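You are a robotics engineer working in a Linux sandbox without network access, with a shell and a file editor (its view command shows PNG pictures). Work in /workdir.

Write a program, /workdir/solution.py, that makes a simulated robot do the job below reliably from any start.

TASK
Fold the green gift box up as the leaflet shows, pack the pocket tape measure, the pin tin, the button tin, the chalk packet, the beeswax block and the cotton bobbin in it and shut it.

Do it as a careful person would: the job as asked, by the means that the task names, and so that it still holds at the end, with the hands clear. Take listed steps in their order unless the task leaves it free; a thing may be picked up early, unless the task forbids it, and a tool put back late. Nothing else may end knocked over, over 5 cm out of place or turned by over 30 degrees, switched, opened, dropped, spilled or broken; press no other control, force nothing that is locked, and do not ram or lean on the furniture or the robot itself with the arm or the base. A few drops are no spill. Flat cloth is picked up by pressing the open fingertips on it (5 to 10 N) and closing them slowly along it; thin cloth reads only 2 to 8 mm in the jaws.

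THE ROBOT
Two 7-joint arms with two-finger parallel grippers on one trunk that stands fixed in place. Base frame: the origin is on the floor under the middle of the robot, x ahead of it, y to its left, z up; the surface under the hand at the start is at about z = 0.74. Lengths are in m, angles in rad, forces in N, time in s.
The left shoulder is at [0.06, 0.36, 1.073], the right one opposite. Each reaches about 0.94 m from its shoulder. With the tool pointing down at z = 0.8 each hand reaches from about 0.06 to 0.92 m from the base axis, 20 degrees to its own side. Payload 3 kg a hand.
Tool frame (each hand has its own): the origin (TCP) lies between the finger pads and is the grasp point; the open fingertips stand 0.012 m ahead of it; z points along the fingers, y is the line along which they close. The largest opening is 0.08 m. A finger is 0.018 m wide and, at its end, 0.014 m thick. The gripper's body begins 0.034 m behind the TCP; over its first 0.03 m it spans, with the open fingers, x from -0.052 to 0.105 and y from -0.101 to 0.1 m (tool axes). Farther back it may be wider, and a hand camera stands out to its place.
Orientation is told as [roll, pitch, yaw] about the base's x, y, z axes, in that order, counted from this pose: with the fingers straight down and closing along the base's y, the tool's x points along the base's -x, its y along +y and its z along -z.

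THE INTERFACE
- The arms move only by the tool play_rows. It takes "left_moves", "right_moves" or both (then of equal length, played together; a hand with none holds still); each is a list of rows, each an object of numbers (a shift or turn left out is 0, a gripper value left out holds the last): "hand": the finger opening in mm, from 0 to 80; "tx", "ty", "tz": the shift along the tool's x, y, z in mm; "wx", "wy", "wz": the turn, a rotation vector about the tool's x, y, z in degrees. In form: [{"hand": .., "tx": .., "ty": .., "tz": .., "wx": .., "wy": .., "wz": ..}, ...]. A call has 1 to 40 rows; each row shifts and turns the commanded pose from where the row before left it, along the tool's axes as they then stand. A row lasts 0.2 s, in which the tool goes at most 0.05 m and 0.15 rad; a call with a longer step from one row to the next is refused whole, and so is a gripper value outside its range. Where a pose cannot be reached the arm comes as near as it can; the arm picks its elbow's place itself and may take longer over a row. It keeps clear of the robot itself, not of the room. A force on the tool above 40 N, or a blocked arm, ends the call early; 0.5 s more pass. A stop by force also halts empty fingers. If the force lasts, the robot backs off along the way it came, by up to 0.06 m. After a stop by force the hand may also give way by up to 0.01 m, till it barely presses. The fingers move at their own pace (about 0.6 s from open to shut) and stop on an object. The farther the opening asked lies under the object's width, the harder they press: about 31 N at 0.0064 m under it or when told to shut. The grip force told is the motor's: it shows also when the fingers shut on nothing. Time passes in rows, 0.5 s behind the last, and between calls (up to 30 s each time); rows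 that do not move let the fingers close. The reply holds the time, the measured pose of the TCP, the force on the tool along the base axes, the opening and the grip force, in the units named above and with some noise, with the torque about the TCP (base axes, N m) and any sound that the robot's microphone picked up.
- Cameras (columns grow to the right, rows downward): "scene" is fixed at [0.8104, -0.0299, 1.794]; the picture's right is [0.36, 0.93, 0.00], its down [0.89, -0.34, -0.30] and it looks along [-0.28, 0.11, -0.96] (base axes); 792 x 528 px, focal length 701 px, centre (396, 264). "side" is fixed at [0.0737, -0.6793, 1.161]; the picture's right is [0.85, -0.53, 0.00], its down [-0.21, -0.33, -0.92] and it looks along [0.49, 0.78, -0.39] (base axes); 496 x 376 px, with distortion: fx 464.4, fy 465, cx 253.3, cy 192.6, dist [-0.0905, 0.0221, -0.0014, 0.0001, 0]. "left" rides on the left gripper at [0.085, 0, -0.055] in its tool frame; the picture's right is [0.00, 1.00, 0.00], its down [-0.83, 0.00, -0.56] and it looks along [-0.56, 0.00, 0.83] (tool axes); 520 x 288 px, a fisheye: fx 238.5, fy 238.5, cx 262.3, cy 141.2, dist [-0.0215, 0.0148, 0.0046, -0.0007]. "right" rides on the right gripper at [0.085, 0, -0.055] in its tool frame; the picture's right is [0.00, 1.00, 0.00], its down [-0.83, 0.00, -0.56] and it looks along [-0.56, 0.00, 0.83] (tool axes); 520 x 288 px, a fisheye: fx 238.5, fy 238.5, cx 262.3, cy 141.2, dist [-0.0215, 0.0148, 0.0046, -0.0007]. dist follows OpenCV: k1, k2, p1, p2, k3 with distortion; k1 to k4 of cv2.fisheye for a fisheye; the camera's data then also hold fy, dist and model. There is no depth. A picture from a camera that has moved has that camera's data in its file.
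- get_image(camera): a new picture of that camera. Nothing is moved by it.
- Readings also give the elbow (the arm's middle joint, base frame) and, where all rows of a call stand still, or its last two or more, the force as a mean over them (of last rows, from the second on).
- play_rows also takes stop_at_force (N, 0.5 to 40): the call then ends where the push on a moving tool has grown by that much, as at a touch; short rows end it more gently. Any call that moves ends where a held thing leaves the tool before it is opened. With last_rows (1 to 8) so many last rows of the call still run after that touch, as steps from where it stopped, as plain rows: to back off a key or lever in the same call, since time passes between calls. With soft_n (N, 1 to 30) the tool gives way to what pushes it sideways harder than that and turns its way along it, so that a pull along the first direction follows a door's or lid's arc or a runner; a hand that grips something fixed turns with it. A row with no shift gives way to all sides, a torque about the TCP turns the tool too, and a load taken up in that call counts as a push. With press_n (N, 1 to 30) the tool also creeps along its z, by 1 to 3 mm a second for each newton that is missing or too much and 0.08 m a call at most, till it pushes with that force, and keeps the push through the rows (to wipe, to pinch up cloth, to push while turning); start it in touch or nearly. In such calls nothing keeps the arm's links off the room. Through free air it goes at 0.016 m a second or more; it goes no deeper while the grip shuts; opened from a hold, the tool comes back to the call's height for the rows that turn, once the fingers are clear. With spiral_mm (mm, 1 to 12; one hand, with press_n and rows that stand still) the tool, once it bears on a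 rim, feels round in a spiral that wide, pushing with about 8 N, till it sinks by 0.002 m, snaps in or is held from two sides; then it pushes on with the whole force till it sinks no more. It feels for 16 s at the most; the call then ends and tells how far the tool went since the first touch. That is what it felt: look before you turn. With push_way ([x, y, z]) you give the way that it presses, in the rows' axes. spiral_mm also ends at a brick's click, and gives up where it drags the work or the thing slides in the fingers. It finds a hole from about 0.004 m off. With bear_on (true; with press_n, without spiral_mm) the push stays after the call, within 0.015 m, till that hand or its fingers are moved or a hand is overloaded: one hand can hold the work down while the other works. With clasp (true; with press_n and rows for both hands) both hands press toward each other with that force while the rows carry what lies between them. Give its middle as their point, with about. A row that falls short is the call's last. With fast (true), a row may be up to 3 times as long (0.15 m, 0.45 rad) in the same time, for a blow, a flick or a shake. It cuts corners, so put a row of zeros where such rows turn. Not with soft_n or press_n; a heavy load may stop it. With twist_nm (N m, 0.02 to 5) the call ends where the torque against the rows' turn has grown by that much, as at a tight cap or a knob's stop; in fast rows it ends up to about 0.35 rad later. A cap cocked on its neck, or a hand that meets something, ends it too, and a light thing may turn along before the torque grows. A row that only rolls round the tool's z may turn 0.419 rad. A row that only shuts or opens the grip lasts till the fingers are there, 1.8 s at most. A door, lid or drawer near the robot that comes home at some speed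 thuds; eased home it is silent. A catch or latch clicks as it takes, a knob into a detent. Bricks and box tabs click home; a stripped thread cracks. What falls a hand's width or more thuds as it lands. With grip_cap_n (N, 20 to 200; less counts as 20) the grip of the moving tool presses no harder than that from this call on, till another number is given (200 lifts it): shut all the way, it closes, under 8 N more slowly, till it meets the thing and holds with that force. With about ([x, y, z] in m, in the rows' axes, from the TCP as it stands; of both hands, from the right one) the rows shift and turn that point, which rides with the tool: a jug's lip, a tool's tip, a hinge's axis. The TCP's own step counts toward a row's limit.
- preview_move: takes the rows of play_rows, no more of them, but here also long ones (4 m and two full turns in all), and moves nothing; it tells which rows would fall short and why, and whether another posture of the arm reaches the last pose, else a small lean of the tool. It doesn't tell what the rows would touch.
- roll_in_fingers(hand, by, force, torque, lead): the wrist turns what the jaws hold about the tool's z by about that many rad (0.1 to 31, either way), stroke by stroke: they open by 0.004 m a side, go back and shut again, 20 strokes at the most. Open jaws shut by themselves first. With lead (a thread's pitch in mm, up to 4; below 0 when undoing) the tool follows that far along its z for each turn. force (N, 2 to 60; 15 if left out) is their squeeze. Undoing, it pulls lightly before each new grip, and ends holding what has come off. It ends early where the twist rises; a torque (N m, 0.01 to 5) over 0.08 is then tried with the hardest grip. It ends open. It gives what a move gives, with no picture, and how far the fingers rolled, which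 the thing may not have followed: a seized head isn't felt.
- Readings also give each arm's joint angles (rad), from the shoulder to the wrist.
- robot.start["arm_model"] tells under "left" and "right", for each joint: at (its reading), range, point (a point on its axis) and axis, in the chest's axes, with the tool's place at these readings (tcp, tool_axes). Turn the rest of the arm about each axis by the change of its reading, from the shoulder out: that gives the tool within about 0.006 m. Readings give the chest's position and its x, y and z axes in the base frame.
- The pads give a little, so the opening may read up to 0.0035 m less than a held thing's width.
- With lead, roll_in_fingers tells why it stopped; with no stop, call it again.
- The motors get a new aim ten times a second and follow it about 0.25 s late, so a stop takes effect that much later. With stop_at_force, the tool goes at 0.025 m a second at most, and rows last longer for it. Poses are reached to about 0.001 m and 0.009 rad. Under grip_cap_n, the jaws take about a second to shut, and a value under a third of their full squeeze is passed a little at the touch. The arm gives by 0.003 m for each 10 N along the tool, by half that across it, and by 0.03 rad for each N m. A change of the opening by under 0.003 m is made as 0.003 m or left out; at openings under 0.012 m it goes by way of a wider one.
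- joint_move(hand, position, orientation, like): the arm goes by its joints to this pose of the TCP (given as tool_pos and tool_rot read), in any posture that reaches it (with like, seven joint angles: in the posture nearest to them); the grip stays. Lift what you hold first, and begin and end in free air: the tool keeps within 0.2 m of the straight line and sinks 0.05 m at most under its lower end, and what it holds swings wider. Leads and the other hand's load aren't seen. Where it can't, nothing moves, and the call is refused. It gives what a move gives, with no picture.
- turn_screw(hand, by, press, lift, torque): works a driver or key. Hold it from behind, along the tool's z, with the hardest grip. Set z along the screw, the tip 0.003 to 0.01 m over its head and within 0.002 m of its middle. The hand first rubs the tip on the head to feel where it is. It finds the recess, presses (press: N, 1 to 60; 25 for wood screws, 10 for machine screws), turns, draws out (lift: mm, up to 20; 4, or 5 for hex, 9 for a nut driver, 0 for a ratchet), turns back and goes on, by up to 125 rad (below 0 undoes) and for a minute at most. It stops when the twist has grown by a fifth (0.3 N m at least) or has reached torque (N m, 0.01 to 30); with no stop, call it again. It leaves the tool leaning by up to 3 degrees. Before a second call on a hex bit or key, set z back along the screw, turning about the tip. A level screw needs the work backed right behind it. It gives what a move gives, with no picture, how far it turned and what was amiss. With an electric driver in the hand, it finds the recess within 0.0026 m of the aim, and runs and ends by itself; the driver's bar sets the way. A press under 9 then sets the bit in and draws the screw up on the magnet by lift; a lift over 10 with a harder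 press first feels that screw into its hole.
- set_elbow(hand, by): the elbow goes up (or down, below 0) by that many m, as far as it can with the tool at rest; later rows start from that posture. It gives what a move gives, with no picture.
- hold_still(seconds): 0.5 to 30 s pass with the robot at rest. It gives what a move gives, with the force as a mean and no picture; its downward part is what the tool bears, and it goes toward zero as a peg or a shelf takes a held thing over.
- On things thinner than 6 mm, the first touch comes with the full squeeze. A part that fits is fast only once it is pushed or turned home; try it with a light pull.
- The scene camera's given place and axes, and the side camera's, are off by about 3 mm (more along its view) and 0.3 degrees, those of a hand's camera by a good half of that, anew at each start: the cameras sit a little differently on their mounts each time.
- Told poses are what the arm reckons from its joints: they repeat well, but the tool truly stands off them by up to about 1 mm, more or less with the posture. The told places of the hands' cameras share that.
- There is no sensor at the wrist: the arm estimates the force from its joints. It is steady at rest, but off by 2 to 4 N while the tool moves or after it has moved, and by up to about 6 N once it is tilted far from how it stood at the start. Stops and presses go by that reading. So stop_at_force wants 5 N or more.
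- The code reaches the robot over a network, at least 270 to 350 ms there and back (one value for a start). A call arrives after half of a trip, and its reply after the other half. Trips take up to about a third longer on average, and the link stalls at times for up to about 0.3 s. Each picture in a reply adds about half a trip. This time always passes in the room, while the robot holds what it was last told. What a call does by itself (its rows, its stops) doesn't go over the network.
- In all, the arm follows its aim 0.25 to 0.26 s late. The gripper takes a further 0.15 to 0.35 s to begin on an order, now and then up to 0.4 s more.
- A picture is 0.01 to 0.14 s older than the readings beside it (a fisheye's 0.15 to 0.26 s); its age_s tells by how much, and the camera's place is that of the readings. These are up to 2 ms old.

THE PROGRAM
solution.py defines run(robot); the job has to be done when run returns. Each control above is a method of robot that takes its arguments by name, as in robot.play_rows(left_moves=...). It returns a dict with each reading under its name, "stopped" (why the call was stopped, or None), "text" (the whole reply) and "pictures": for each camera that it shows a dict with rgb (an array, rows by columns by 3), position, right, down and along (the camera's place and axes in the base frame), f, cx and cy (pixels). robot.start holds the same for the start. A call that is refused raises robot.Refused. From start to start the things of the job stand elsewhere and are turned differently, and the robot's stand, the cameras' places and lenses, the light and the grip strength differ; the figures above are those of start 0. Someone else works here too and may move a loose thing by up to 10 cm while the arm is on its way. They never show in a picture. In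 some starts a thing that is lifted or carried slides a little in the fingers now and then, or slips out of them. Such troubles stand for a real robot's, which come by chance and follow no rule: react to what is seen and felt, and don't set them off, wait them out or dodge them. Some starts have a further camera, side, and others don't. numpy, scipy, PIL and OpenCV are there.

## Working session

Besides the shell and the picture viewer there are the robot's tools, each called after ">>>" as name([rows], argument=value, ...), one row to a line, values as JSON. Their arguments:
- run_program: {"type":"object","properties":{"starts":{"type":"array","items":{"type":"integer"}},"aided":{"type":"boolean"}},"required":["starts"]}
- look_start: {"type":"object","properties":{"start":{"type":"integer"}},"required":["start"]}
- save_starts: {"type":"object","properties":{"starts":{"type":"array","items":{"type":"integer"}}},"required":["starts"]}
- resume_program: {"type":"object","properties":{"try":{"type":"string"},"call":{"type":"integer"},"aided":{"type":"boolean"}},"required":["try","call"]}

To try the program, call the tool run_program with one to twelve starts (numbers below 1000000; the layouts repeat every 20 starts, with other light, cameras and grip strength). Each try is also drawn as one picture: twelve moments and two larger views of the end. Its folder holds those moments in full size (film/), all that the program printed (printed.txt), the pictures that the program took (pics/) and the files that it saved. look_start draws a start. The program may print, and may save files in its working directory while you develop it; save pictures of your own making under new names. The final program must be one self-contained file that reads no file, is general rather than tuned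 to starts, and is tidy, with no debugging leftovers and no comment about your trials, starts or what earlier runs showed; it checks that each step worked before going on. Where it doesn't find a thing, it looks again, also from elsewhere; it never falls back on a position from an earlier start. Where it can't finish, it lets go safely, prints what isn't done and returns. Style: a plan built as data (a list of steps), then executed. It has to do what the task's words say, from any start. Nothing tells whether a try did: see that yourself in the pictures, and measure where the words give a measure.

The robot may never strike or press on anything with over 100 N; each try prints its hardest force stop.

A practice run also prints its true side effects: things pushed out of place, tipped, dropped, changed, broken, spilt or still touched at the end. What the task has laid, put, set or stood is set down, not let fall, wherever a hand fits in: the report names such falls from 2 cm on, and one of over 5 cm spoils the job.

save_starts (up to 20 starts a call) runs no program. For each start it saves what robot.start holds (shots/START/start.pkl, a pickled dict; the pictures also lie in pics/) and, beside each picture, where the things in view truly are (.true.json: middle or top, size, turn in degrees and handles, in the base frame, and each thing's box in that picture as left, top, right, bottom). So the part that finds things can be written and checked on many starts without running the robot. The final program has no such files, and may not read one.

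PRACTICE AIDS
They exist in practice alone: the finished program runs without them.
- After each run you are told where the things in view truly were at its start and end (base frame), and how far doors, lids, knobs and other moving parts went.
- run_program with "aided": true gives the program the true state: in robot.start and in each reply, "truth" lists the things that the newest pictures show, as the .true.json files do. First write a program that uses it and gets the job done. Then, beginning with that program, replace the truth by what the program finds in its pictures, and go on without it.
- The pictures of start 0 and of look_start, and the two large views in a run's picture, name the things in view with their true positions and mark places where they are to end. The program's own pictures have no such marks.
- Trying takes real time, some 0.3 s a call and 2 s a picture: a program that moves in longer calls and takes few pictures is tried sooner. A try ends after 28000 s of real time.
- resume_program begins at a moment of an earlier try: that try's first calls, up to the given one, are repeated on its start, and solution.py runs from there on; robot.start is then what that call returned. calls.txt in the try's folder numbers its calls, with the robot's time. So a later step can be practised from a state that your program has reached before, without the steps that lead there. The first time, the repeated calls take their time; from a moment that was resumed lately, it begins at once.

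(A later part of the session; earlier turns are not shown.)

```bash
cd /workdir && cat src/p7_steps.py src/p8_plan.py
```

```text
# ---------------------------------------------------------------- making room

def footprint(box, reserved=()):
    """Box-frame points round what the box covers of the table, with some more that have to stay free."""
    names, points, _ = box.rim(box.to_base((0, 0, 1000)), step=20)
    return np.vstack([box.to_box(box.place(names, points)), *reserved])


def best_place(job, right_spots, reserved, margin):
    """The place that best keeps the box on the table, the work within reach and everything else out of its way."""
    box = job.box
    outline, cramped = footprint(box, reserved), np.array([(265, y, 0) for y in range(-100, 300, 20)])
    middles = np.array([place.middle for place in job.places.values()])
    radii = np.array([thing.radius for thing in THINGS if thing.name in job.places])

    def overlap(place, room):
        return max(0, room - (cdist(place.to_base(outline)[:, :2], middles) - radii).min())

    def cost(place):
        rim = job.edge[abs(job.edge[:, 1] - place.y) < 200, 0]
        edge = np.median(rim) if len(rim) > 10 else box.x - 105
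        right = np.linalg.norm(place.to_base(right_spots)[:, :2] - SHOULDER['right'], axis=1).max()
        left = np.linalg.norm(place.to_base([(-125, 125, 0), (0, 340, 0)])[:, :2] - SHOULDER['left'], axis=1).min()
        hand = place.to_base(cramped)[:, :2]
        beside = abs(hand[:, 1, None] - job.leaflet[:, 1]) < 80
        leaflet = np.max((hand[:, 0, None] - job.leaflet[:, 0]) * beside, initial=-20)
        return (3 * overlap(place, margin) + 3 * max(0, edge + 105 - place.x) + max(0, right - 810) + 2 * max(0, right - 845)
                + 2 * max(0, 270 - left) + max(0, leaflet + 15) * (leaflet != 0) + 0.5 * abs(place.yaw)
                + 0.03 * np.hypot(place.x - box.x, place.y - box.y))

    def passable(place):
        ends = np.array([(box.x, box.y, box.yaw), (place.x, place.y, place.yaw)])
        return all(overlap(Box(*(1 - k, k) @ ends), 4) <= overlap(box, 4) for k in np.linspace(0, 1, 9))

    places = [replace(box, x=x, y=y, yaw=yaw)
              for x in range(400, 601, 10) for y in range(60, 331, 10) for yaw in range(-12, 13, 6)]
    best = next(filter(passable, sorted(places, key=cost)), box)
    return None if cost(box) < cost(best) + 8 else best


def make_room(job, spot, right_spots, reserved, margin):
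    """Slides the box, under two fingertips of the left hand, to where the next steps can be done."""
    arms = job.arms
    job.station('right', PARKED['right'])
    for _ in range(7):
        job.station('left', (0, 130, 220))
        job.look('left')
        box, goal = job.box, best_place(job, right_spots, reserved, margin)
        if goal is None:
            return
        rot = heading(np.clip(-45 - box.yaw, -60, 0))
        start = job.pose((*spot, 4.5), rot, opening=80)
        arms.travel('left', start)
        arms.press('left', [start] * 6, 14)
        lag = 1.15
        there = Box(*np.array([box.x, box.y, box.yaw]) * (1 - lag) + np.array([goal.x, goal.y, goal.yaw]) * lag)
        end = Pose(there.to_base((*spot, arms.aim['left'].pos[2] - TABLE)), there.axes @ rot)
        arms.press('left', arms.aim['left'].line_to(end, 0, int(max(
            np.linalg.norm(end.pos - start.pos) / 5, abs(there.yaw - box.yaw) / 1.5, 4))), 14)
        arms.let_up('left')
        job.box = replace(goal, fold=box.fold)
    raise Trouble('the box does not slide to its place')


# ---------------------------------------------------------------- folding

def free_edge(angle, length):
    """How far out from its crease, and how high, the lower edge of a panel is when it is folded that far."""
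    return length * cos(angle) + CARD / 2 * sin(angle), CARD / 2 + length * sin(angle) - CARD / 2 * cos(angle)


def arc(start, end):
    """Fold angles from start to end, closer together where the panel is still low."""
    knots, counts = (0, 16, 62, 180), (0, 11, 26, 46)
    return np.interp(sweep(np.interp(start, knots, counts), np.interp(end, knots, counts), 1), counts, knots)


def push_panel(job, hand, name, top, bite, length, along, lean=18):
    """Folds a panel that lies or leans outward up to the angle top with the back of one finger, and lets it spring back.

    A flat panel is got off the table by friction: the fingertip pushes against its cut edge as it rises.
    """
    panel, arms, start = PANELS[name], job.arms, job.angle(name)
    out = np.array([*panel.out, 0])
    hinge = np.array([*panel.hinge, 0]) + along * abs(np.cross(EZ, out))
    yaw = 0 if out[1] else FACING[hand]
    axis = EY if out[1] else np.sign(yaw) * EX
    spot = (0, -FINGER * np.sign(heading(yaw)[:, 1] @ out), TIP)
    flat = start < 12

    def tip(x, z, tilt=lean):
        return job.pose(hinge + x * out + z * EZ, turn(axis, tilt) @ heading(yaw), spot, 0)

    def at(angle, away=0):
        if angle > 90:
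            x, z = free_edge(angle, length - 8)
            return tip(x, z + 9 * sin(lean))
        x, z = free_edge(angle, length)
        if not flat:
            return tip(x + away, z - 7)
        return tip(x + away - np.interp(angle, (0, 12, 35, 60), (bite, bite + 1.5, bite + 1.5, 2)),
                   z + np.interp(angle, (40, 80), (0.7, -6)), np.interp(angle, (1, 9), (0, lean)))

    arms.travel(hand, tip(length + 8, 75), 130)
    if flat:
        arms.move(hand, [tip(length + 6, 5, 0)])
        arms.move(hand, [tip(length + 4, -0.7, 0), tip(length - bite, -0.7, 0), tip(length - bite, 0.7, 0)], 1.5)
    else:
        arms.move(hand, [tip(length + 6, 8), at(start, 8)], 20)
    arms.move(hand, [at(angle) for angle in arc(0 if flat else start, top)])
    arms.wait(5 if top > 90 else 2)
    rest = 0.6 * top - 20
    back = [at(angle, flat * 9 * (top - angle) / (top - rest)) for angle in sweep(top, rest, 12)]
    arms.move(hand, back + [at(rest, 14), at(rest, 14).shifted(60 * EZ)])


def push_ear(job, hand, name, top, bite):
    """Swings an ear of an upright side inward to the angle top, and lets it spring back."""
    side = job.angle(PANELS[name].parent)
    sx, sy = PANELS[PANELS[name].parent].out[0], PANELS[name].out[1]
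    up, inward, onward = np.array([sx * cos(side), 0, sin(side)]), np.array([-sx * sin(side), 0, cos(side)]), sy * EY
    start = job.angle(name)

    def at(angle, away=0):
        behind = onward * sin(angle) - inward * cos(angle)
        point = ((sx * FLOOR_X, sy * EAR_Y, CARD / 2) + up * np.interp(angle, (30, 90), (22, 14)) + behind * (CARD / 2 + away)
                 + (onward * cos(angle) + inward * sin(angle)) * np.interp(angle, (50, 110), (50, 42)))
        rot = heading(0, 0, sx * np.interp(angle, (40, 130), (max(100 - side, 10), -4)))
        touching = np.tanh(-4 * behind @ rot)
        return job.pose(point, rot, (9 * touching[0], FINGER * touching[1], TIP), 0)

    job.arms.travel(hand, at(max(start - 10, 0), 20), 130)
    job.arms.move(hand, [at(angle) for angle in sweep(max(start - 10, 0), top, 8)])
    job.arms.wait(4)
    job.arms.move(hand, [at(angle) for angle in sweep(top, 85, 15)] + [at(70, 14), at(70, 14).shifted(60 * EZ)])


def fold(job, hand, station, name, push, top, least, **how):
    """Pushes a panel over to top, and further if need be, till it stays at the angle least or more."""
    limit, bite = top + 12, 6.5
    for attempt in range(5):
        if attempt or job.looked != (hand, station):
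            job.station(hand, station)
            job.look(hand, name)
            job.looked = hand, station
        angle = job.angle(name)
        if angle >= least:
            return
        if attempt and angle < 12:
            bite += 1.5
        elif attempt:
            top = min(limit, top + (least + 3 - angle) / 0.6)
        if attempt < 4:
            job.looked = None
            push(job, hand, name, top, bite, **how)
    raise Trouble(f'the {name} does not stay folded')


def fold_front(job, station):
    """Raises the front wall, rolls its inner half over the ears and presses the tabs into the floor's slots."""
    arms, hand = job.arms, 'right'

    def tip(y, z, opening=0, lean=0):
        return job.pose((0, y, z), heading(0, 0, lean), (0, FINGER + opening / 2, TIP), opening)

    def at(angle):
        x, z = free_edge(angle, FRONT)
        return tip(np.interp(angle, (0, 10, 40, 60), (bite, bite + 2, bite + 2, 2)) - FLOOR_Y - x,
                   z + np.interp(angle, (35, 80), (0.7, -11)), 0, np.interp(angle, (0.5, 4.5, 55, 80), (0, 18, 18, 0)))

    for bite in (4.5, 6, 7.5):
        job.station(hand, station)
        job.look(hand, 'front wall')
        start, clicks = job.angle('front wall'), arms.clicks
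        if start < 80:
            arms.travel(hand, tip(-196, 60), 130)
            arms.move(hand, [tip(-193, 5)])
            if start < 10:
                start = 0
                arms.move(hand, [tip(-191, -0.7), tip(bite - 187, -0.7), tip(bite - 187, 0.7)], 1.5)
            arms.move(hand, [at(angle) for angle in (*sweep(0, 6, 0.7), *sweep(8, 80, 2.5)) if angle >= start - 5])
            arms.move(hand, [tip(-98, 94, 46)], 10)
            arms.move(hand, [tip(y, z, 46) for y, z in ((-72, 94), (-55, 87), (-41, 76), (-33, 64), (-36, 57))], 5)
            for y, z, opening in ((-38, 46, 40), (-42, 37, 33), (-47, 22, 27), (-46, 14, 28), (-48, 12, 26),
                                  (-52, 13, 21), (-56, 14, 16), (-60, 15, 8), (-64, 15, 0)):
                arms.move(hand, [tip(y, z, opening)], 2)
            arms.wait(2)
            squeezed = arms.opening(hand) > 4
            arms.jaws(hand, 40)
            arms.rise(hand, 70, 20)
            if not squeezed:
                continue
            job.expect({'front wall': 90, 'wall top': 88, 'inner wall': 92})
        for x in (0, 50, -50):
            if arms.clicks < clicks + 2:
                arms.travel(hand, job.pose((x, -77, 60), heading(0), opening=0), 80)
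                arms.move(hand, [job.pose((x, -77, 46), heading(0))], 2)
                arms.rise(hand, 30)
        if arms.clicks >= clicks + 2:
            job.expect({name: 90 for name in ('far side', 'near side', 'far front ear', 'near front ear')})
            job.looked = None
            return
    raise Trouble('the tabs do not click into the floor')


def lid_point(wall, lid, along, outside=CARD / 2):
    """Y and Z of the point that far along the lid from its crease, and that far outside of its middle plane."""
    return np.array([FLOOR_Y + WALL * cos(wall) + along * cos(wall + lid) + outside * sin(wall + lid),
                     CARD / 2 + WALL * sin(wall) + along * sin(wall + lid) - outside * cos(wall + lid)])


def raise_back(job, station):
    """Bends the flap up, then lifts the lid by the flap's crease and pushes the back wall upright."""
    arms, hand = job.arms, 'left'

    def tip(y, z, lean=0, up_finger=0):
        return job.pose((0, y, z), heading(-90, -lean), (-9, 0, TIP - up_finger), 0)

    def at(angle, up_finger=1.5):
        radius = np.interp(angle, (0, 6, 32), (200.8, 199.5, 199)) - bite
        return tip(FLOOR_Y + radius * cos(angle), 2 + radius * sin(angle), np.interp(angle, (2, 15, 32), (0, 28, 55)), up_finger)

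    def on_lid(*states):
        return [tip(*lid_point(wall, lid, along), lean) for wall, lid, along, lean in states]

    for bite in (0, 1.5, 3, None):
        job.station(hand, station)
        job.look(hand, 'back wall', 'flap')
        if job.angle('back wall') > 25:
            return
        if bite is None:
            raise Trouble('the back wall does not rise')
        arms.travel(hand, tip(340, 90))
        arms.move(hand, [tip(335, 8)])
        arms.move(hand, [tip(*(FLAP_Y, 0) + np.array(free_edge(angle, FLAP)), 0, 12) for angle in range(25, 91, 5)], 10)
        arms.move(hand, [tip(287, 0.8)], 4)
        arms.move(hand, [tip(283 - bite, 0.8)], 1)
        arms.wait(3)
        arms.move(hand, [at(angle) for angle in (*sweep(0.7, 5, 0.7), *sweep(6, 32, 2))])
        arms.move(hand, [at(32, 28)], 4)
        arms.move(hand, on_lid((45, 13, 126, 50), (61, 12, 127, 40), (78, 12, 128, 30), (91, 16, 130, 25)), 8)
        arms.wait(5)
        arms.move(hand, on_lid((75, 12, 132, 30), (60, 10, 134, 40), (40, 5, 135, 50)), 12)
        arms.move(hand, [tip(280, 100, 50), tip(350, 200, 20)])
        job.expect({'lid': 5, 'flap': 52})


# ---------------------------------------------------------------- packing

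def choose_grip(job, thing, place):
    """The heading and opening with which the hand keeps best clear of the other things and the box's walls."""
    others = [(job.places[other.name].middle, other.radius) for other in THINGS if other is not thing and other.name in job.places]
    usual = job.box.yaw + 45
    yaws = usual + np.arange(-90, 91, 15) if thing.round else [usual + wrap(place.yaw - usual, 180)]

    def merit(grip):
        yaw, opening = grip
        frame = turn(EZ, yaw)[:2, :2].T
        fingers = block((-9, 0, 9), np.outer((1, -1), (opening / 2, opening / 2 + FINGER)).ravel(), (0,))[:, :2] @ frame
        room = min([cdist(place.middle + fingers, [middle]).min() - radius for middle, radius in others], default=10)
        body = job.box.to_box([(*place.middle + point, TABLE) for point in block((-30, 30), range(-100, 101, 25), (0,))[:, :2] @ frame])
        walls = np.max(abs(body[:, :2]) - (FLOOR_X, FLOOR_Y), 1).min()
        return min(room, 10) + min(walls, 10) + 0.1 * opening - 0.01 * abs(yaw - job.box.yaw - thing.grip)

    return max(((yaw, thing.size[1] + spare) for yaw in yaws for spare in (10, 16, 24)), key=merit)


def pick(job, thing):
    """Takes the thing off the table. Returns the width of the grip."""
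    arms, hand = job.arms, 'right'
    height = thing.size[2] + 1
    for _ in range(6):
        if thing.name not in job.places:
            locate_things(job, [thing])
        place = job.places.pop(thing.name)
        yaw, opening = choose_grip(job, thing, place)
        above = Pose(np.array([*place.middle, TABLE + 110]), heading(yaw), opening)
        arms.travel(hand, replace(above.shifted(45 * -above.rot[:, 0]), opening=80), 130)
        seen = find_thing(job.view(hand), thing, place.middle, 160)
        if not seen:
            continue
        if np.linalg.norm(seen.middle - place.middle) > 20 or (not thing.round and abs(wrap(seen.yaw - place.yaw, 180)) > 15):
            job.places[thing.name] = seen
            continue
        yaw += 0 if thing.round else wrap(seen.yaw - yaw, 180)
        grasp = Pose(np.array([*seen.middle, TABLE + height]), heading(yaw))
        arms.move(hand, [replace(grasp.shifted(60 * EZ), opening=opening), grasp.shifted(18 * EZ)], 25)
        if not arms.move(hand, [grasp], 5, stop_at_force=9):
            arms.jaws(hand, 0, 7, grip_cap_n=20)
            width = arms.opening(hand)
            if -5 < width - thing.size[1] < 4:
                return width
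            arms.jaws(hand, opening, 3)
        arms.rise(hand, 80, 20)
    raise Trouble(f'the {thing.name} cannot be picked up')


def put(job, thing, width):
    """Carries the held thing into the box, sets it down and pushes it the last stretch."""
    arms, hand = job.arms, 'right'
    rot, (x, y), height = heading(thing.grip), thing.goal, thing.size[2] + 1 + CARD

    def at(x, z, opening=None):
        return job.pose((x, y, z), rot, (0, 0, 0), opening)

    def check_hold():
        if arms.opening(hand) < width - 8:
            raise Trouble(f'the {thing.name} slipped out of the fingers')

    origin = arms.aim[hand]
    try:
        arms.move(hand, [origin.at_height(90)], 20)
        arms.move(hand, [at(x - thing.nudge, 90)], 25)
        check_hold()
        job.look(hand)
        arms.move(hand, [at(x - thing.nudge, 90), at(x - thing.nudge, height + 22)], 20)
        arms.move(hand, [at(x - thing.nudge, height)], 5, stop_at_force=8)
        check_hold()
        if arms.pose(hand).pos[2] > TABLE + height + 10:
            raise Trouble(f'the {thing.name} does not reach the floor of the box')
    except Trouble:
        if arms.opening(hand) > width - 8:
            arms.travel(hand, origin.shifted(15 * EZ), 90)
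            arms.move(hand, [origin], 5, stop_at_force=8)
            arms.jaws(hand, width + 12, 3)
        raise
    arms.jaws(hand, width + 8, 3)
    arms.move(hand, [at(x - thing.nudge, height + 19)], 10)
    if thing.nudge:
        way = np.sign(thing.nudge)
        end = x - way * (thing.size[1] / 2 + FINGER)
        start = end - thing.nudge - 5 * way
        arms.move(hand, [at(start, height + 19, 0)] + [at(start, height + 19)] * 2, 8)
        arms.move(hand, [at(start, 23), at(end, 23), at(end - 4 * way, 23)], 6)
    arms.rise(hand, 90)


def packed(job, things):
    """Those of the things that show inside the box."""
    job.station('right', (0, -20, 170))
    view = job.look('right')
    found = [(thing, find_thing(view, thing, (job.box.x, job.box.y), 120, TABLE + CARD)) for thing in things]
    return [thing for thing, seen in found if seen and (abs(job.box.to_box((*seen.middle, 0))[:2]) < (80, 70)).all()]


def pack(job, thing):
    if thing.name in job.places or not packed(job, [thing]):
        put(job, thing, pick(job, thing))
        if not packed(job, [thing]):
            raise Trouble(f'the {thing.name} does not show in the box')


# ---------------------------------------------------------------- shutting

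def shut(job):
    """The left hand brings the lid down while the right one tucks the flap in behind the front wall."""
    arms = job.arms

    def on_lid(wall, lid, along, lean, opening=0, pad=False):
        return job.pose((0, *lid_point(wall, lid, along)), heading(0, -lean), (0, -opening / 2 - FINGER * (not pad), TIP), opening)

    def astride(lid, back=0):
        """One finger on the lid, the other behind the back wall, which keeps the box from sliding."""
        slope = 90 - lid
        roll = slope + np.degrees(np.arcsin((1.5 - (2.6 + back) * sin(slope) + 12.8 * cos(slope)) / 80))
        return job.pose((0, 84.3 + back, 38.7), heading(0, -roll), (0, 40, TIP), 80)

    def on_flap(lid, flap, along, away=0):
        way = 90 + lid + flap
        y, z = (lid_point(90, lid, FLAP_Y - LID_Y, 0) + along * np.array([cos(way), sin(way)])
                + (CARD / 2 + away) * np.array([sin(way), -cos(way)]))
        return from_front(y, z)

    def from_front(y, z):
        return job.pose((0, y, z), heading(90, 35), (-9, 0, TIP), 0)

    job.take_hold(replace(ON_FRONT_WALL, force=15))
    arms.travel('left', job.pose((0, 335, 200), heading(0, -20), opening=0), 200)
    arms.move('left', [job.pose((0, 290, 120), heading(0, -45), (0, -FINGER, TIP)), on_lid(30, 6, 128, 52)])
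    arms.move('left', [on_lid(50, 8, 128, 50), on_lid(70, 10, 128, 40), on_lid(90, 14, 128, 30), on_lid(91, 34, 128, 20)], 8)
    job.holding = None
    arms.settle('right')
    arms.move('right', [arms.aim['right'].shifted(job.box.axes @ way) for way in ((0, -3, 8), (0, -150, 20))], 15)
    arms.settle('right')
    arms.move('left', [on_lid(90, lid, 128, 20) for lid in range(38, 69, 5)], 5)
    arms.move('left', [on_lid(90, 69, 128 - 0.62 * opening, 15, opening) for opening in range(0, 81, 4)])
    arms.move('left', [on_lid(90, 69, 64, 21, 80, True), astride(69, 7), astride(69)], 2)
    arms.move('right', [from_front(-150, 130), on_flap(69, 52, 32, 13)], 25)
    arms.move('right', [on_flap(69, flap, along) for flap, along in ((52, 32), (65, 31), (80, 29.5), (95, 28), (108, 26))], 3)
    for lid, along in ((72, 24), (76, 20.5)):
        arms.play({'right': arms.aim['right'].line_to(on_flap(lid, 108, along), 0, 5),
                   'left': arms.aim['left'].line_to(astride(lid), 0, 5)})
    arms.move('right', [from_front(-90, 72)], 5)
    arms.move('right', [from_front(-200, 130)])
    blocked = arms.move('left', [astride(lid) for lid in (80, 85, 90, 92)], 3, stop_at_force=14)
    arms.wait(0.5 if blocked else 6)
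    arms.move('left', [arms.aim['left'].shifted(job.box.axes @ (0, 10, 20))], 5)
    arms.rise('left', 160)
    job.expect({'back wall': 88, 'lid': 92, 'flap': 88})
    job.station('left', PARKED['left'])
    job.station('right', (0, -130, 200))
    job.look('right', 'lid')
    if job.angle('back wall') + job.angle('lid') < 174:
        raise Trouble('the lid does not stay shut')


# ---------------------------------------------------------------- the plan

ON_FLOOR = Hold('left', (0, 50, 0), 80, 28, 18)
ON_LID = Hold('left', (0, 152, 0), 80, 26, 18)
ON_LID_END = Hold('left', (25, 272, 0), 80, 27, 18)
ON_LID_ROOT = Hold('right', (-20, 162, 0), 70, 28, 0)
ON_FRONT_WALL = Hold('right', (0, -79, 50), 70, 18, 30)

FRONT_VIEW, BACK_VIEW, WING_VIEW, LID_VIEW = (0, -90, 190), (0, 170, 190), (-60, 120, 190), (40, 330, 190)


@dataclass
class Step:
    what: str
    hold: Hold
    action: callable
    arguments: tuple = ()
    options: dict = field(default_factory=dict)


def folding(what, hold, station, name, push, top, least, **how):
    return Step(what, hold, fold, (OTHER[hold.hand], station, name, push, top, least), how)


PLAN = [
    Step('find the blank and the things', None, survey),
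    Step('slide the blank within reach', None, make_room,
         ((0, 60), [(165, 0, 0), (0, -200, 0)], [block((-15, 15), (-205, -228), (0,))], 14)),
    *[folding(f'start the {side} side', ON_FLOOR, (0, -170, 180), f'{side} side', push_panel, 62, 14, length=WALL, along=-55)
      for side in ('far', 'near')],
    *[folding(f'stand the {side} side up', ON_LID, FRONT_VIEW, f'{side} side', push_panel, 147, 78, length=WALL, along=0)
      for side in ('near', 'far')],
    *[folding(f'turn the {side} front ear in', ON_LID, FRONT_VIEW, f'{side} front ear', push_ear, 140, 72)
      for side in ('far', 'near')],
    Step('fold the front wall over the ears', ON_LID, fold_front, (FRONT_VIEW,)),
    Step('slide the lid within reach', None, make_room,
         ((0, 50), [(-20, 162, 0), (-50, 198, 0)], [], 60)),
    *[folding(f'turn the {side} back ear in', ON_FRONT_WALL, BACK_VIEW, f'{side} back ear', push_ear, 140, 72)
      for side in ('near', 'far')],
    folding('crease the near wing', ON_LID_END, WING_VIEW, 'near wing', push_panel, 161, 88, length=WING, along=198, lean=12),
    folding('crease the far wing', ON_LID_ROOT, LID_VIEW, 'far wing', push_panel, 161, 88, length=WING, along=250),
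    folding('start the flap', ON_LID_ROOT, LID_VIEW, 'flap', push_panel, 55, 14, length=FLAP, along=35),
    Step('raise the back wall', ON_FRONT_WALL, raise_back, ((0, 330, 260),)),
    *[Step(f'pack the {thing.name}', None, pack, (thing,)) for thing in THINGS],
    Step('shut the lid', None, shut),
]


def carry_out(job, step, tries=3):
    for attempt in range(1, tries + 1):
        try:
            job.take_hold(step.hold)
            return step.action(job, *step.arguments, **step.options)
        except (Trouble, job.robot.Refused) as trouble:
            print(f'{step.what}: {trouble}')
            job.clear()
            if attempt == tries:
                raise


def run(robot):
    job = Job(robot)
    for number, step in enumerate(PLAN):
        try:
            carry_out(job, step)
        except (Trouble, robot.Refused):
            print('Not done:', '; '.join(left.what for left in PLAN[number:]))
            return
    print('The box is folded, packed and shut.')
```

```bash
cd /workdir && cat dev/aid.py mk.py lg.py dev/x1.py tmp/lib.py; ls runs | tail -40
```

```text
# ---- development only
import pickle, time as _time
SHORT = {'near side': 'left side', 'far side': 'right side', 'near front ear': 'left front ear', 'far front ear': 'right front ear',
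         'near back ear': 'left back ear', 'far back ear': 'right back ear', 'front wall': 'front wall', 'wall top': 'wall top',
         'inner wall': 'inner wall', 'back wall': 'back wall', 'lid': 'lid', 'near wing': 'left lid wing', 'far wing': 'right lid wing', 'flap': 'lid flap'}
AB = {'near side': 'ns', 'far side': 'fs', 'near front ear': 'nfe', 'far front ear': 'ffe', 'near back ear': 'nbe', 'far back ear': 'fbe',
      'front wall': 'F', 'wall top': 'T', 'inner wall': 'I', 'back wall': 'B', 'lid': 'L', 'near wing': 'nw', 'far wing': 'fw', 'flap': 'fl'}
LOG, LINES = [], []
def say(*a):
    LINES.append(' '.join(map(str, a))); open('log.txt', 'w').write('\n'.join(LINES) + '\n')
def true_box(truth):
    t = {x['name']: x for x in truth or ()}; b = t.get('green gift box')
    if not b: return None
    box = Box(b['centre'][0] * 1000, b['centre'][1] * 1000, b['yaw'], {k: t['green gift box ' + v]['now'] for k, v in SHORT.items() if 'green gift box ' + v in t})
    if 'lid' in box.fold and 'back wall' not in box.fold:
        p = box.to_box(np.array(t['green gift box lid']['pivot']) * 1000); box.fold['back wall'] = float(np.degrees(np.arctan2(p[2] - 1.5, p[1] - 81.7)))
    return box
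class Spy:
    def __init__(s, r): s.r = r; s.start = r.start; s.Refused = getattr(r, 'Refused', RuntimeError); s.truth = r.start.get('truth'); s.n = 0
    def __getattr__(s, k):
        def call(**kw):
            s.n += 1; o = getattr(s.r, k)(**kw); s.truth = o.get('truth')
            m = [l[:200] for l in o['text'].split('\n') if 'out of reach' in l or 'heard' in l or 'short' in l]
            if o.get('stopped') or m: say('  !', s.n, (o.get('stopped') or '')[:150], *m)
            return o
        return call
_view, _look = Job.view, Job.look
def view(job, cam):
    v = _view(job, cam)
    LOG.append(dict(n=job.robot.n, cam=cam, picture={**v.picture, 'rgb': cv2.imencode('.png', np.asarray(v.picture['rgb']))[1]}, free=np.packbits(v.free), mount=job.mounts.get(cam),
                    prior=job.box and (job.box.x, job.box.y, job.box.yaw, dict(job.box.fold)), truth=job.robot.truth, changed=None))
    return v
def diff(box, t):
    d = t.to_box((box.x, box.y, TABLE))
    return f'd{d[0]:.1f},{d[1]:.1f},{box.yaw - t.yaw:.1f} ' + ' '.join(f"{AB[k]}{box.fold.get(k, 0):.0f}/{a:.0f}" for k, a in t.fold.items() if abs(a) > 3 or abs(box.fold.get(k, 0)) > 3)
def look(job, hand, *changed):
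    ok = True
    try: v = _look(job, hand, *changed)
    except Trouble:
        ok = False; v = None
        if not USE_TRUTH: say('  look', job.robot.n, 'FAILED', changed); LOG[-1]['changed'] = changed; raise
    LOG[-1]['changed'] = changed; t = true_box(job.robot.truth)
    if t:
        say('  look', job.robot.n, hand[0], [AB[c] for c in changed], '' if ok else 'FAILED', diff(job.box, t))
        if USE_TRUTH:
            near = ok and np.hypot(t.x - job.box.x, t.y - job.box.y) < 3
            job.box = (job.box if near else replace(job.box, x=t.x, y=t.y, yaw=t.yaw)).folded({k: a for k, a in t.fold.items() if abs(a) > 3 or k in job.box.fold})
    else: say('  look', job.robot.n, hand[0], f'{job.box.x:.0f},{job.box.y:.0f},{job.box.yaw:.1f}', *[f'{AB[k]}{a:.0f}' for k, a in job.box.fold.items()])
    return v
Job.view, Job.look = view, look
def dump(): pickle.dump(LOG, open('views.pkl', 'wb'))
STATES = {}
_carry = carry_out
def plain(job):
    P = lambda p: (p.pos, p.rot)
    return dict(n=job.robot.n, box=job.box and (job.box.x, job.box.y, job.box.yaw, dict(job.box.fold)), mounts=dict(job.mounts), edge=job.edge, leaflet=job.leaflet[::5],
                places={k: (s.middle, s.yaw, s.misfit) for k, s in job.places.items() if s}, aim={h: P(p) for h, p in job.arms.aim.items()},
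                holding=job.holding and tuple(job.holding.__dict__.values()))
def carry_out(job, step, tries=3):
    k = PLAN.index(step); STATES[k] = plain(job); pickle.dump(STATES, open('states.pkl', 'wb'))
    say(k, step.what, 'call', job.robot.n, f"t{job.arms.reading['time']:.0f}", job.box and f'{job.box.x:.0f},{job.box.y:.0f},{job.box.yaw:.0f}')
    return _carry(job, step, tries)
_print = print
def print(*a): say('  PRINT', *a); _print(*[str(x)[:110] for x in a])
_find = find_thing
def find_thing(view, thing, near=(600, -100), span=480, floor=TABLE):
    s = _find(view, thing, near, span, floor)
    if span < 200:
        t = next((x for x in LOG[-1]['truth'] or () if x['name'] == thing.name), None)
        say('  thing', thing.name, 'none' if not s else f"{s.middle.round()} m{s.misfit:.2f}", t and (np.round(np.array(t['centre']) * 1000), t['tilt'], s and round(wrap(s.yaw - t['yaw'], 180))))
    return s
def run(robot):
    job = Job(Spy(robot)); first = 0
    if RESUME:
        import base64
        first, st = pickle.loads(base64.b64decode(RESUME)); job.robot.n = st['n']; job.box = Box(*st['box']); job.mounts = st['mounts']; job.edge = st['edge']; job.leaflet = st['leaflet']
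        job.places = {k: Sighting(*v) for k, v in st['places'].items()}; job.arms.aim = {h: Pose(*p) for h, p in st['aim'].items()}; job.holding = st['holding'] and Hold(*st['holding'])
    try:
        for k, step in list(enumerate(PLAN))[first:STOP]:
            try: carry_out(job, step)
            except (Trouble, job.robot.Refused): print('Not done from', k, step.what); break
        else: print('done')
    finally: dump()
#!/usr/bin/env python
"""mk.py final | mk.py [T] [stop=N] [RUN STEP]"""
import sys,glob,pickle,base64,py_compile
a=sys.argv[1:]; s=''.join(open(f).read() for f in sorted(glob.glob('/workdir/src/p*.py')))
if a!=['final']:
    stop=next((int(x[5:]) for x in a if x.startswith('stop=')),None); r=[x for x in a if x!='T' and not x.startswith('stop=')]; res=None
    if r:
        d=sorted(glob.glob(f'/workdir/runs/{r[0]}*'))[-1]; st=pickle.load(open(d+'/states.pkl','rb'))[int(r[1])]; res=base64.b64encode(pickle.dumps((int(r[1]),st))); print(d,'call',st['n'])
    s+=open('/workdir/dev/aid.py').read()+f"USE_TRUTH={'T' in a}\nSTOP={stop}\nRESUME={res!r}\n"
open('/workdir/solution.py','w').write(s); py_compile.compile('/workdir/solution.py',doraise=True)
#!/usr/bin/env python
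"""lg.py RUN [from step] : short log"""
import sys,glob,re
for d in sorted(glob.glob(f'/workdir/runs/{sys.argv[1]}*')):
    print('==',d[14:]); on=len(sys.argv)<3; o=''
    for l in open(d+'/log.txt'):
        l=l.rstrip()
        if l[0].isdigit(): on=on or int(l.split()[0])>=int(sys.argv[2])
        if not on: continue
        l=re.sub(r'hand out of reach, approached as far as the arm can','OOR',l); l=re.sub(r'\(the readings.*','',l); l=re.sub(r'\bnp\.float64|array','',l)
        if l.startswith('  look'):
            w=l.split(); keep=[x for x in w[3:] if not re.match(r'[a-zA-Z]+(-?\d+)/(-?\d+)$',x) or abs(eval(re.sub('[a-zA-Z]','',x).replace('/','-')))>3 or repr(re.match('[a-zA-Z]+',x)[0]) in l]
            o+=' |'+w[1]+w[2]+' '+' '.join(x for x in keep if x[0] not in "['"); continue
        o+='\n'+l[:170]
    print(o[1:])
def A3(job):
    t=true_box(job.robot.truth); f=job.box.axes.T@job.arms.force('right')
    return (' '.join(f"{AB[k]}{a:.0f}" for k,a in t.fold.items() if k in('front wall','wall top','inner wall','near front ear','far front ear')) if t else '')+f" F{f[1]:.0f},{f[2]:.0f} w{job.arms.opening('right'):.0f}"
def run(robot):
    import base64
    job = Job(Spy(robot)); first, st = pickle.loads(base64.b64decode(RESUME)); job.box = Box(*st['box']); job.mounts = st['mounts']; arms=job.arms; hand='right'
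    job.view('right')
    def tip(y, z, opening=0, lean=0): return job.pose((0, y, z), heading(0, 0, lean), (0, FINGER + opening / 2, TIP), opening)
    _print(A3(job))
    try:
        for y,z,w in ((-98,94,46),(-72, 94,46), (-55, 87,46), (-41, 76,46), (-33, 64,46), (-36, 57,46),(-37,52,44),(-38, 46, 40), (-40,42,37),(-42, 37, 33), (-47, 22, 27)):
            arms.move(hand,[tip(y,z,w)],5 if z>55 else 2); _print((y,z,w),A3(job))
            if z==42: job.view('left'); job.view('side'); job.view('right')
    except Trouble: _print('stop',A3(job))
import sys,json,pickle,time,glob
exec(''.join(open(f).read() for f in sorted(glob.glob('/workdir/src/p*.py')))+open('/workdir/dev/aid.py').read().split('class Spy')[0])
def load(run):
    d=sorted(glob.glob(f'/workdir/runs/{run}*'))[-1]; return pickle.load(open(glob.glob(d+'/**/views.pkl',recursive=True)[0],'rb'))
def mk(e,mount=None):
    p={**e['picture'],'rgb':cv2.imdecode(e['picture']['rgb'],1)}; m=mount if mount is not None else e['mount'] if e['mount'] is not None else np.zeros(6)
    v=View(p,m); v.free=np.unpackbits(e['free'])[:v.free.size].reshape(v.free.shape).copy(); return v
def draw(v,box=None,text='',k=1.5,box2=None):
    im=np.array(v.picture['rgb'])[:,:,::-1].astype(float); im=255*(im/255)**0.75; im[v.free==0]*=(0.7,0.7,1.0); im=cv2.resize(im.astype(np.uint8),None,fx=k,fy=k,interpolation=cv2.INTER_CUBIC)
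    for b,c in ((box,(0,0,255)),(box2,(255,255,0))):
        if b:
            n,p,w=silhouette(v,b)
            for u in v.project(b.place(n,p)): cv2.circle(im,tuple(np.int32(((u+0.5)*k-0.5)*16)),14,c,-1,8,4)
    cv2.putText(im,text,(5,18),0,0.6,(0,255,255),2); return im
def sheet(ims,cols=2):
    h,w=max(i.shape[0] for i in ims),max(i.shape[1] for i in ims); o=np.zeros((h*-(-len(ims)//cols),w*cols,3),np.uint8)
    for k,i in enumerate(ims): o[k//cols*h:k//cols*h+i.shape[0],k%cols*w:k%cols*w+i.shape[1]]=i
    cv2.imwrite('/workdir/tmp/a.jpg',o)
def diff(box, t):
    d = t.to_box((box.x, box.y, TABLE))
    return f'd{d[0]:.1f},{d[1]:.1f},{box.yaw - t.yaw:.1f} ' + ' '.join(f"{AB[k]}{box.fold.get(k, 0):.0f}/{a:.0f}" for k, a in t.fold.items() if abs(a) > 3 or abs(box.fold.get(k, 0)) > 3)
036_start11
037_start11
038_start11
039_start11
040_start11
041_start11
042_start11
043_start11
044_start11
045_start11
046_start11
047_start11
048_start11
049_start11
050_start11
051_start11
052_start11
053_start11
054_start11
055_start11
056_start11
057_start11
058_start11
059_start11
060_start11
061_start10
061_start13
061_start16
061_start17
061_start6
061_start8
062_start11
062_start13
062_start17
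063_start11
064_start17
065_start11
066_start11
066_start13
067_start11
```

```bash
cd /workdir && for r in 040 041 042 043 044; do echo "== $r"; ls runs/${r}_start11; head -c 2500 runs/${r}_start11/printed.txt; done; cat runs/067_start11/printed.txt
```

```text
== 040
calls.txt
film
film.png
pics
printed.txt
solution.py
71 -1 -1 nan -0 F[-1.0, 2.0, 0.0]
146 2 1 139 -6 -6 nan -0 F[3.0, 0.0, 8.0] -> 80 -1 -1 nan -0 F[-1.0, 1.0, -0.0]
146 4 1 139 -7 -7 nan -0 F[2.0, -1.0, 6.0] -> 82 -1 -1 nan -0 F[-2.0, 1.0, -0.0]
146 8 1 140 -7 -7 nan -0 F[4.0, -1.0, 3.0] -> 83 -1 -1 nan -0 F[-0.0, 0.0, -1.0]
146 16 1 139 -7 -7 nan -0 F[4.0, -1.0, 4.0] -> 83 -1 -1 nan -0 F[-1.0, 1.0, 1.0]
146 30 1 140 -8 -8 nan -0 F[4.0, 1.0, 3.0] -> 83 -1 -1 nan -0 F[1.0, -0.0, -1.0]
146 30 2 140 -7 -7 nan -0 F[7.0, -1.0, 3.0] -> 83 -1 -1 nan -0 F[-0.0, 1.0, 0.0]
146 30 4 140 -8 -8 nan -0 F[6.0, -1.0, 4.0] -> 84 -1 -1 nan -0 F[-2.0, -2.0, 0.0]
84 -1 -1 nan -0 F[-0.0, -2.0, 1.0]
== 041
calls.txt
film
film.png
pics
printed.txt
solution.py
right side [146 a137 z32 F5,4 b0,0,2] =138 RBE=-5 RFE=-5 REST box[505, 96, 742]y2t0 RS=82
left side [147 a139 z30 F6,1 b-1,0,3] =142 LBE=-13 LFE=-12 REST box[506, 96, 742]y3t0 LS=84
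left front ear [140 LFE=139 LS=87 F[0.0, 0.0, -2.0]] REST box[507, 97, 742]y3t0 LFE=80
right front ear [140 RFE=141 RS=85 F[-1.0, -0.0, 1.0]] REST box[507, 97, 742]y3t0 RFE=82
80 F64 T23 I9 e82 e83 F-0,1 w0.0 g16 [0.0, 1.0, 2.0]
(-72, 88) F87 T18 I5 e89 e89 F-0,1 w49.7 g0 [0.0, 1.0, 2.0]
(-50, 78) F94 T32 I12 e109 e112 F-3,3 w49.0 g0 [0.0, 1.0, 1.0]
(-36, 66) F95 T57 I11 e120 e123 F-3,1 w49.0 g0 [0.0, 1.0, 1.0]
(-26, 56) F96 T56 I17 e123 e124 F-21,16 w45.4 g0 [0.0, 1.0, 1.0]
!! ['stopped in row 4 (right hand): the force on the tool passed its limit at 42 N (the readings are from after the stop); the commanded pose is now the measured one']
(-26, 46, 50) F92 T59 I16 e116 e116 F2,8 w47.9 g1 [1.0, 7.0, 1.0]
!! ['stopped in row 9 (right hand): the force on the tool passed its limit at 46 N (the readings are from after the stop); the commanded pose is now the measured one']
(-30, 38, 42) F92 T60 I22 e106 e106 F-1,6 w42.1 g0 [3.0, 10.0, 1.0]
(-38, 30, 33) F88 T97 I40 e90 e90 F2,6 w33.5 g1 [0.0, 2.0, 1.0]
(-46, 24, 25) F90 T98 I52 e90 e90 F3,5 w25.6 g2 [-0.0, -2.0, 1.0]
(-53, 20, 18) F89 T96 I62 e90 e90 F4,10 w20.9 g9 [-0.0, -1.0, 1.0]
(-57, 20, 14) F89 T96 I64 e90 e90 F3,9 w20.2 g21 [-0.0, -3.0, 1.0]
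(-59, 20, 11) F89 T95 I64 e90 e90 F5,9 w20.2 g20 [-0.0, -3.0, 1.0]
(-60, 20, 8) F89 T95 I65 e90 e90 F4,9 w20.2 g20 [-0.0, -3.0, 1.0]
hold F89 T94 I66 e90 e90 F4,9 w19.8 g19 [-0.0, -3.0, 1.0]
open F88 T86 I60 e89 e89 F2,2 w40.0 g0 [-0.0, -2.0, 2.0]
up F53 T55 I38 e83 F-1,-1 w39.6 g0 [-0.0, -4.0, 2.0]
end L[1.4,150.0,17.4]F[-1,0,3]w80 R[2.5,-76.9,129.8]F[0,-1,-1]w40 box[507, 93, 742]y3t0 IW=38 WT=55 FW=53 RFE=82 
== 042
calls.txt
film
film.png
pics
printed.txt
solution.py
(-72, 94) F91 T7 I6 e92 F-2,0 w46.1 g0 [0.0, 1.0, 2.0]
(-55, 87) F94 T18 I13 e107 e110 F-3,3 w45.7 g0 [0.0, 1.0, 2.0]
(-41, 76) F94 T40 I13 e110 e115 F-3,1 w45.7 g0 [0.0, 1.0, 2.0]
(-33, 64) F94 T55 I15 e114 e117 F-10,5 w44.6 g0 [0.0, 1.0, 1.0]
(-36, 57) F95 T56 I17 e120 e117 F-2,9 w46.1 g0 [0.0, 1.0, 1.0]
(-38, 46, 40) F93 T59 I26 e118 e116 F1,18 w40.3 g1 [0.0, 1.0, 1.0]
(-42, 37, 33) F88 T97 I24 e90 e90 F-1,5 w33.5 g0 [0.0, 1.0, 1.0]
(-49, 30, 25) F88 T98 I42 e90 e90 F3,9 w25.9 g1 [0.0, 1.0, 2.0]
(-53, 30, 20) F88 T97 I48 e90 e90 F3,8 w22.0 g6 [0.0, 0.0, 2.0]
(-56, 33, 16) F89 T97 I58 e90 e90 F4,2 w17.6 g3 [0.0, 0.0, 2.0]
(-58, 35, 12) F89 T95 I65 e90 e90 F3,1 w15.5 g11 [-1.0, 0.0, 2.0]
(-59.5, 35, 8) F89 T95 I65 e90 e90 F1,1 w15.1 g21 [-1.0, 0.0, 2.0]
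hold F89 T95 I65 e90 e90 F3,1 w15.1 g22 [-1.0, 0.0, 2.0]
open F87 T83 I48 e89 e89 F-0,2 w40.0 g1 [-1.0, 0.0, 2.0]
up T56 I37 F-0,1 w40.0 g0 [-1.0, 0.0, 2.0]
end L[1.2,146.4,16.9]F[0,3,25]w80 R[0.5,-77.0,148.0]F[1,0,1]w40 box[506, 97, 742]y3t0 IW=37 WT=56 
== 043
calls.txt
film
film.png
pics
printed.txt
solution.py
(-47, 22, 27) F89 T97 I62 e90 e90 F3,4 w25.9 g2 [0.0, 0.0, 2.0]
(-46, 14, 28) F89 T97 I63 e90 e90 F5,5 w28.1 g3 [-0.0, -1.0, 2.0]
(-48, 12, 26) F89 T97 I63 e90 e90 F7,8 w28.1 g2 [-0.0, -1.0, 1.0]
(-52, 13, 21) F89 T96 I64 e90 e90 F13,2 w24.5 g11 [-1.0, -2.0, 1.0]
(-56, 14, 16) F89 T84 I81 e90 e90 F9,3 w20.2 g13 [-1.0, -2.0, 1.0]
(-60, 15, 8) F89 T75 I96 e90 e90 F4,4 w16.2 g21 [-1.0, -2.0, 1.0]
(-64, 15, 0) F90 T70 I110 e90 e90 F-2,5 w9.4 g21 [-1.0, -2.0, 2.0]
(-64, 18, 0) F90 T71 I110 e90 e90 F0,-2 w9.4 g20 [-1.0, -2.0, 2.0]
(-64, 21, 0) F90 T70 I110 e90 e90 F1,-3 w9.4 g20 [-1.0, -2.0, 4.0]
(-64, 24, 0) F90 T70 I110 e90 e90 F4,-2 w9.4 g21 [-1.0, -2.0, 6.0]
hold F90 T70 I110 e90 e90 F4,-2 w9.4 g20 [-1.0, -2.0, 6.0]
open F90 T73 I106 e90 e90 F-0,-0 w40.3 g0 [-1.0, -2.0, 2.0]
up F90 T74 I105 e90 F0,0 w40.3 g0 [-1.0, -2.0, 2.0]
== 044
calls.txt
film
film.png
pics
printed.txt
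solution.py
55 F90 T76 I103 e90 e90 F1,2 [0.0, 0.0, 2.0]
53 F90 T81 I98 e90 e90 F1,5 [0.0, 0.0, 2.0] heard: click, click
51 F90 T81 I98 e90 e90 F0,9 [0.0, 0.0, 2.0]
49 F90 T81 I98 e90 e90 F-0,13 [0.0, 0.0, 2.0]
47 F90 T82 I97 e91 e91 F1,17 [0.0, 0.0, 1.0]
45 F90 T84 I95 e91 e91 F-0,20 [0.0, 0.0, 1.0]
force: [-4.7, -0.5, 20.3]
right_wrist_torque: [-0.37, 0.1, 0.16]
right_grip_width: 0.0
right_grasp_force: 16.5
right_joint angles: [0.422, 0.569, 0.269, 2.053, -0.265, 0.55, 0.822]
right_elbow: [0.267, -0.2429, 1.2959]
right joints allow a turn about the tool's z of: [2.094, -4.887]
chest position: [-0.0009, 0.0, 1.0731]
chest axes: [[1.0, 0.0, 0.0008], [0.0, 1.0, 0.0003], [-0.0008, -0.0003, 1.0]] ['stopped', 'text', 'time', 'chest position', 'chest axes', 'truth', 'pictures']
hold F90 T85 I94 e91 e91 F0,20 [0.0, 0.0, 1.0]
up F89 T85 I94 e90 F2,-1 [0.0, 0.0, 2.0]
hold F89 T85 I94 e90 F2,-1 [0.0, 0.0, 2.0]
nfe85 ffe84 F73 T8 I7 F-2,1 w0
(-98, 94, 46) ffe85 F76 T6 I5 F0,-1 w46
(-72, 94, 46) nfe92 ffe92 F91 T7 I6 F-2,2 w46
(-55, 87, 46) nfe115 ffe110 F95 T17 I13 F-2,3 w45
(-41, 76, 46) nfe117 ffe113 F96 T41 I13 F-1,1 w45
(-33, 64, 46) nfe126 ffe128 F98 T52 I15 F-7,5 w45
(-36, 57, 46) nfe127 ffe128 F98 T52 I16 F-3,14 w46
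(-37, 52, 44) nfe128 ffe130 F98 T52 I18 F-2,21 w46
(-38, 46, 40) nfe130 ffe131 F97 T54 I21 F0,25 w40
(-40, 42, 37) nfe131 ffe132 F97 T55 I22 F2,30 w37
stop nfe124 ffe123 F95 T58 I19 F-2,6 w32
```

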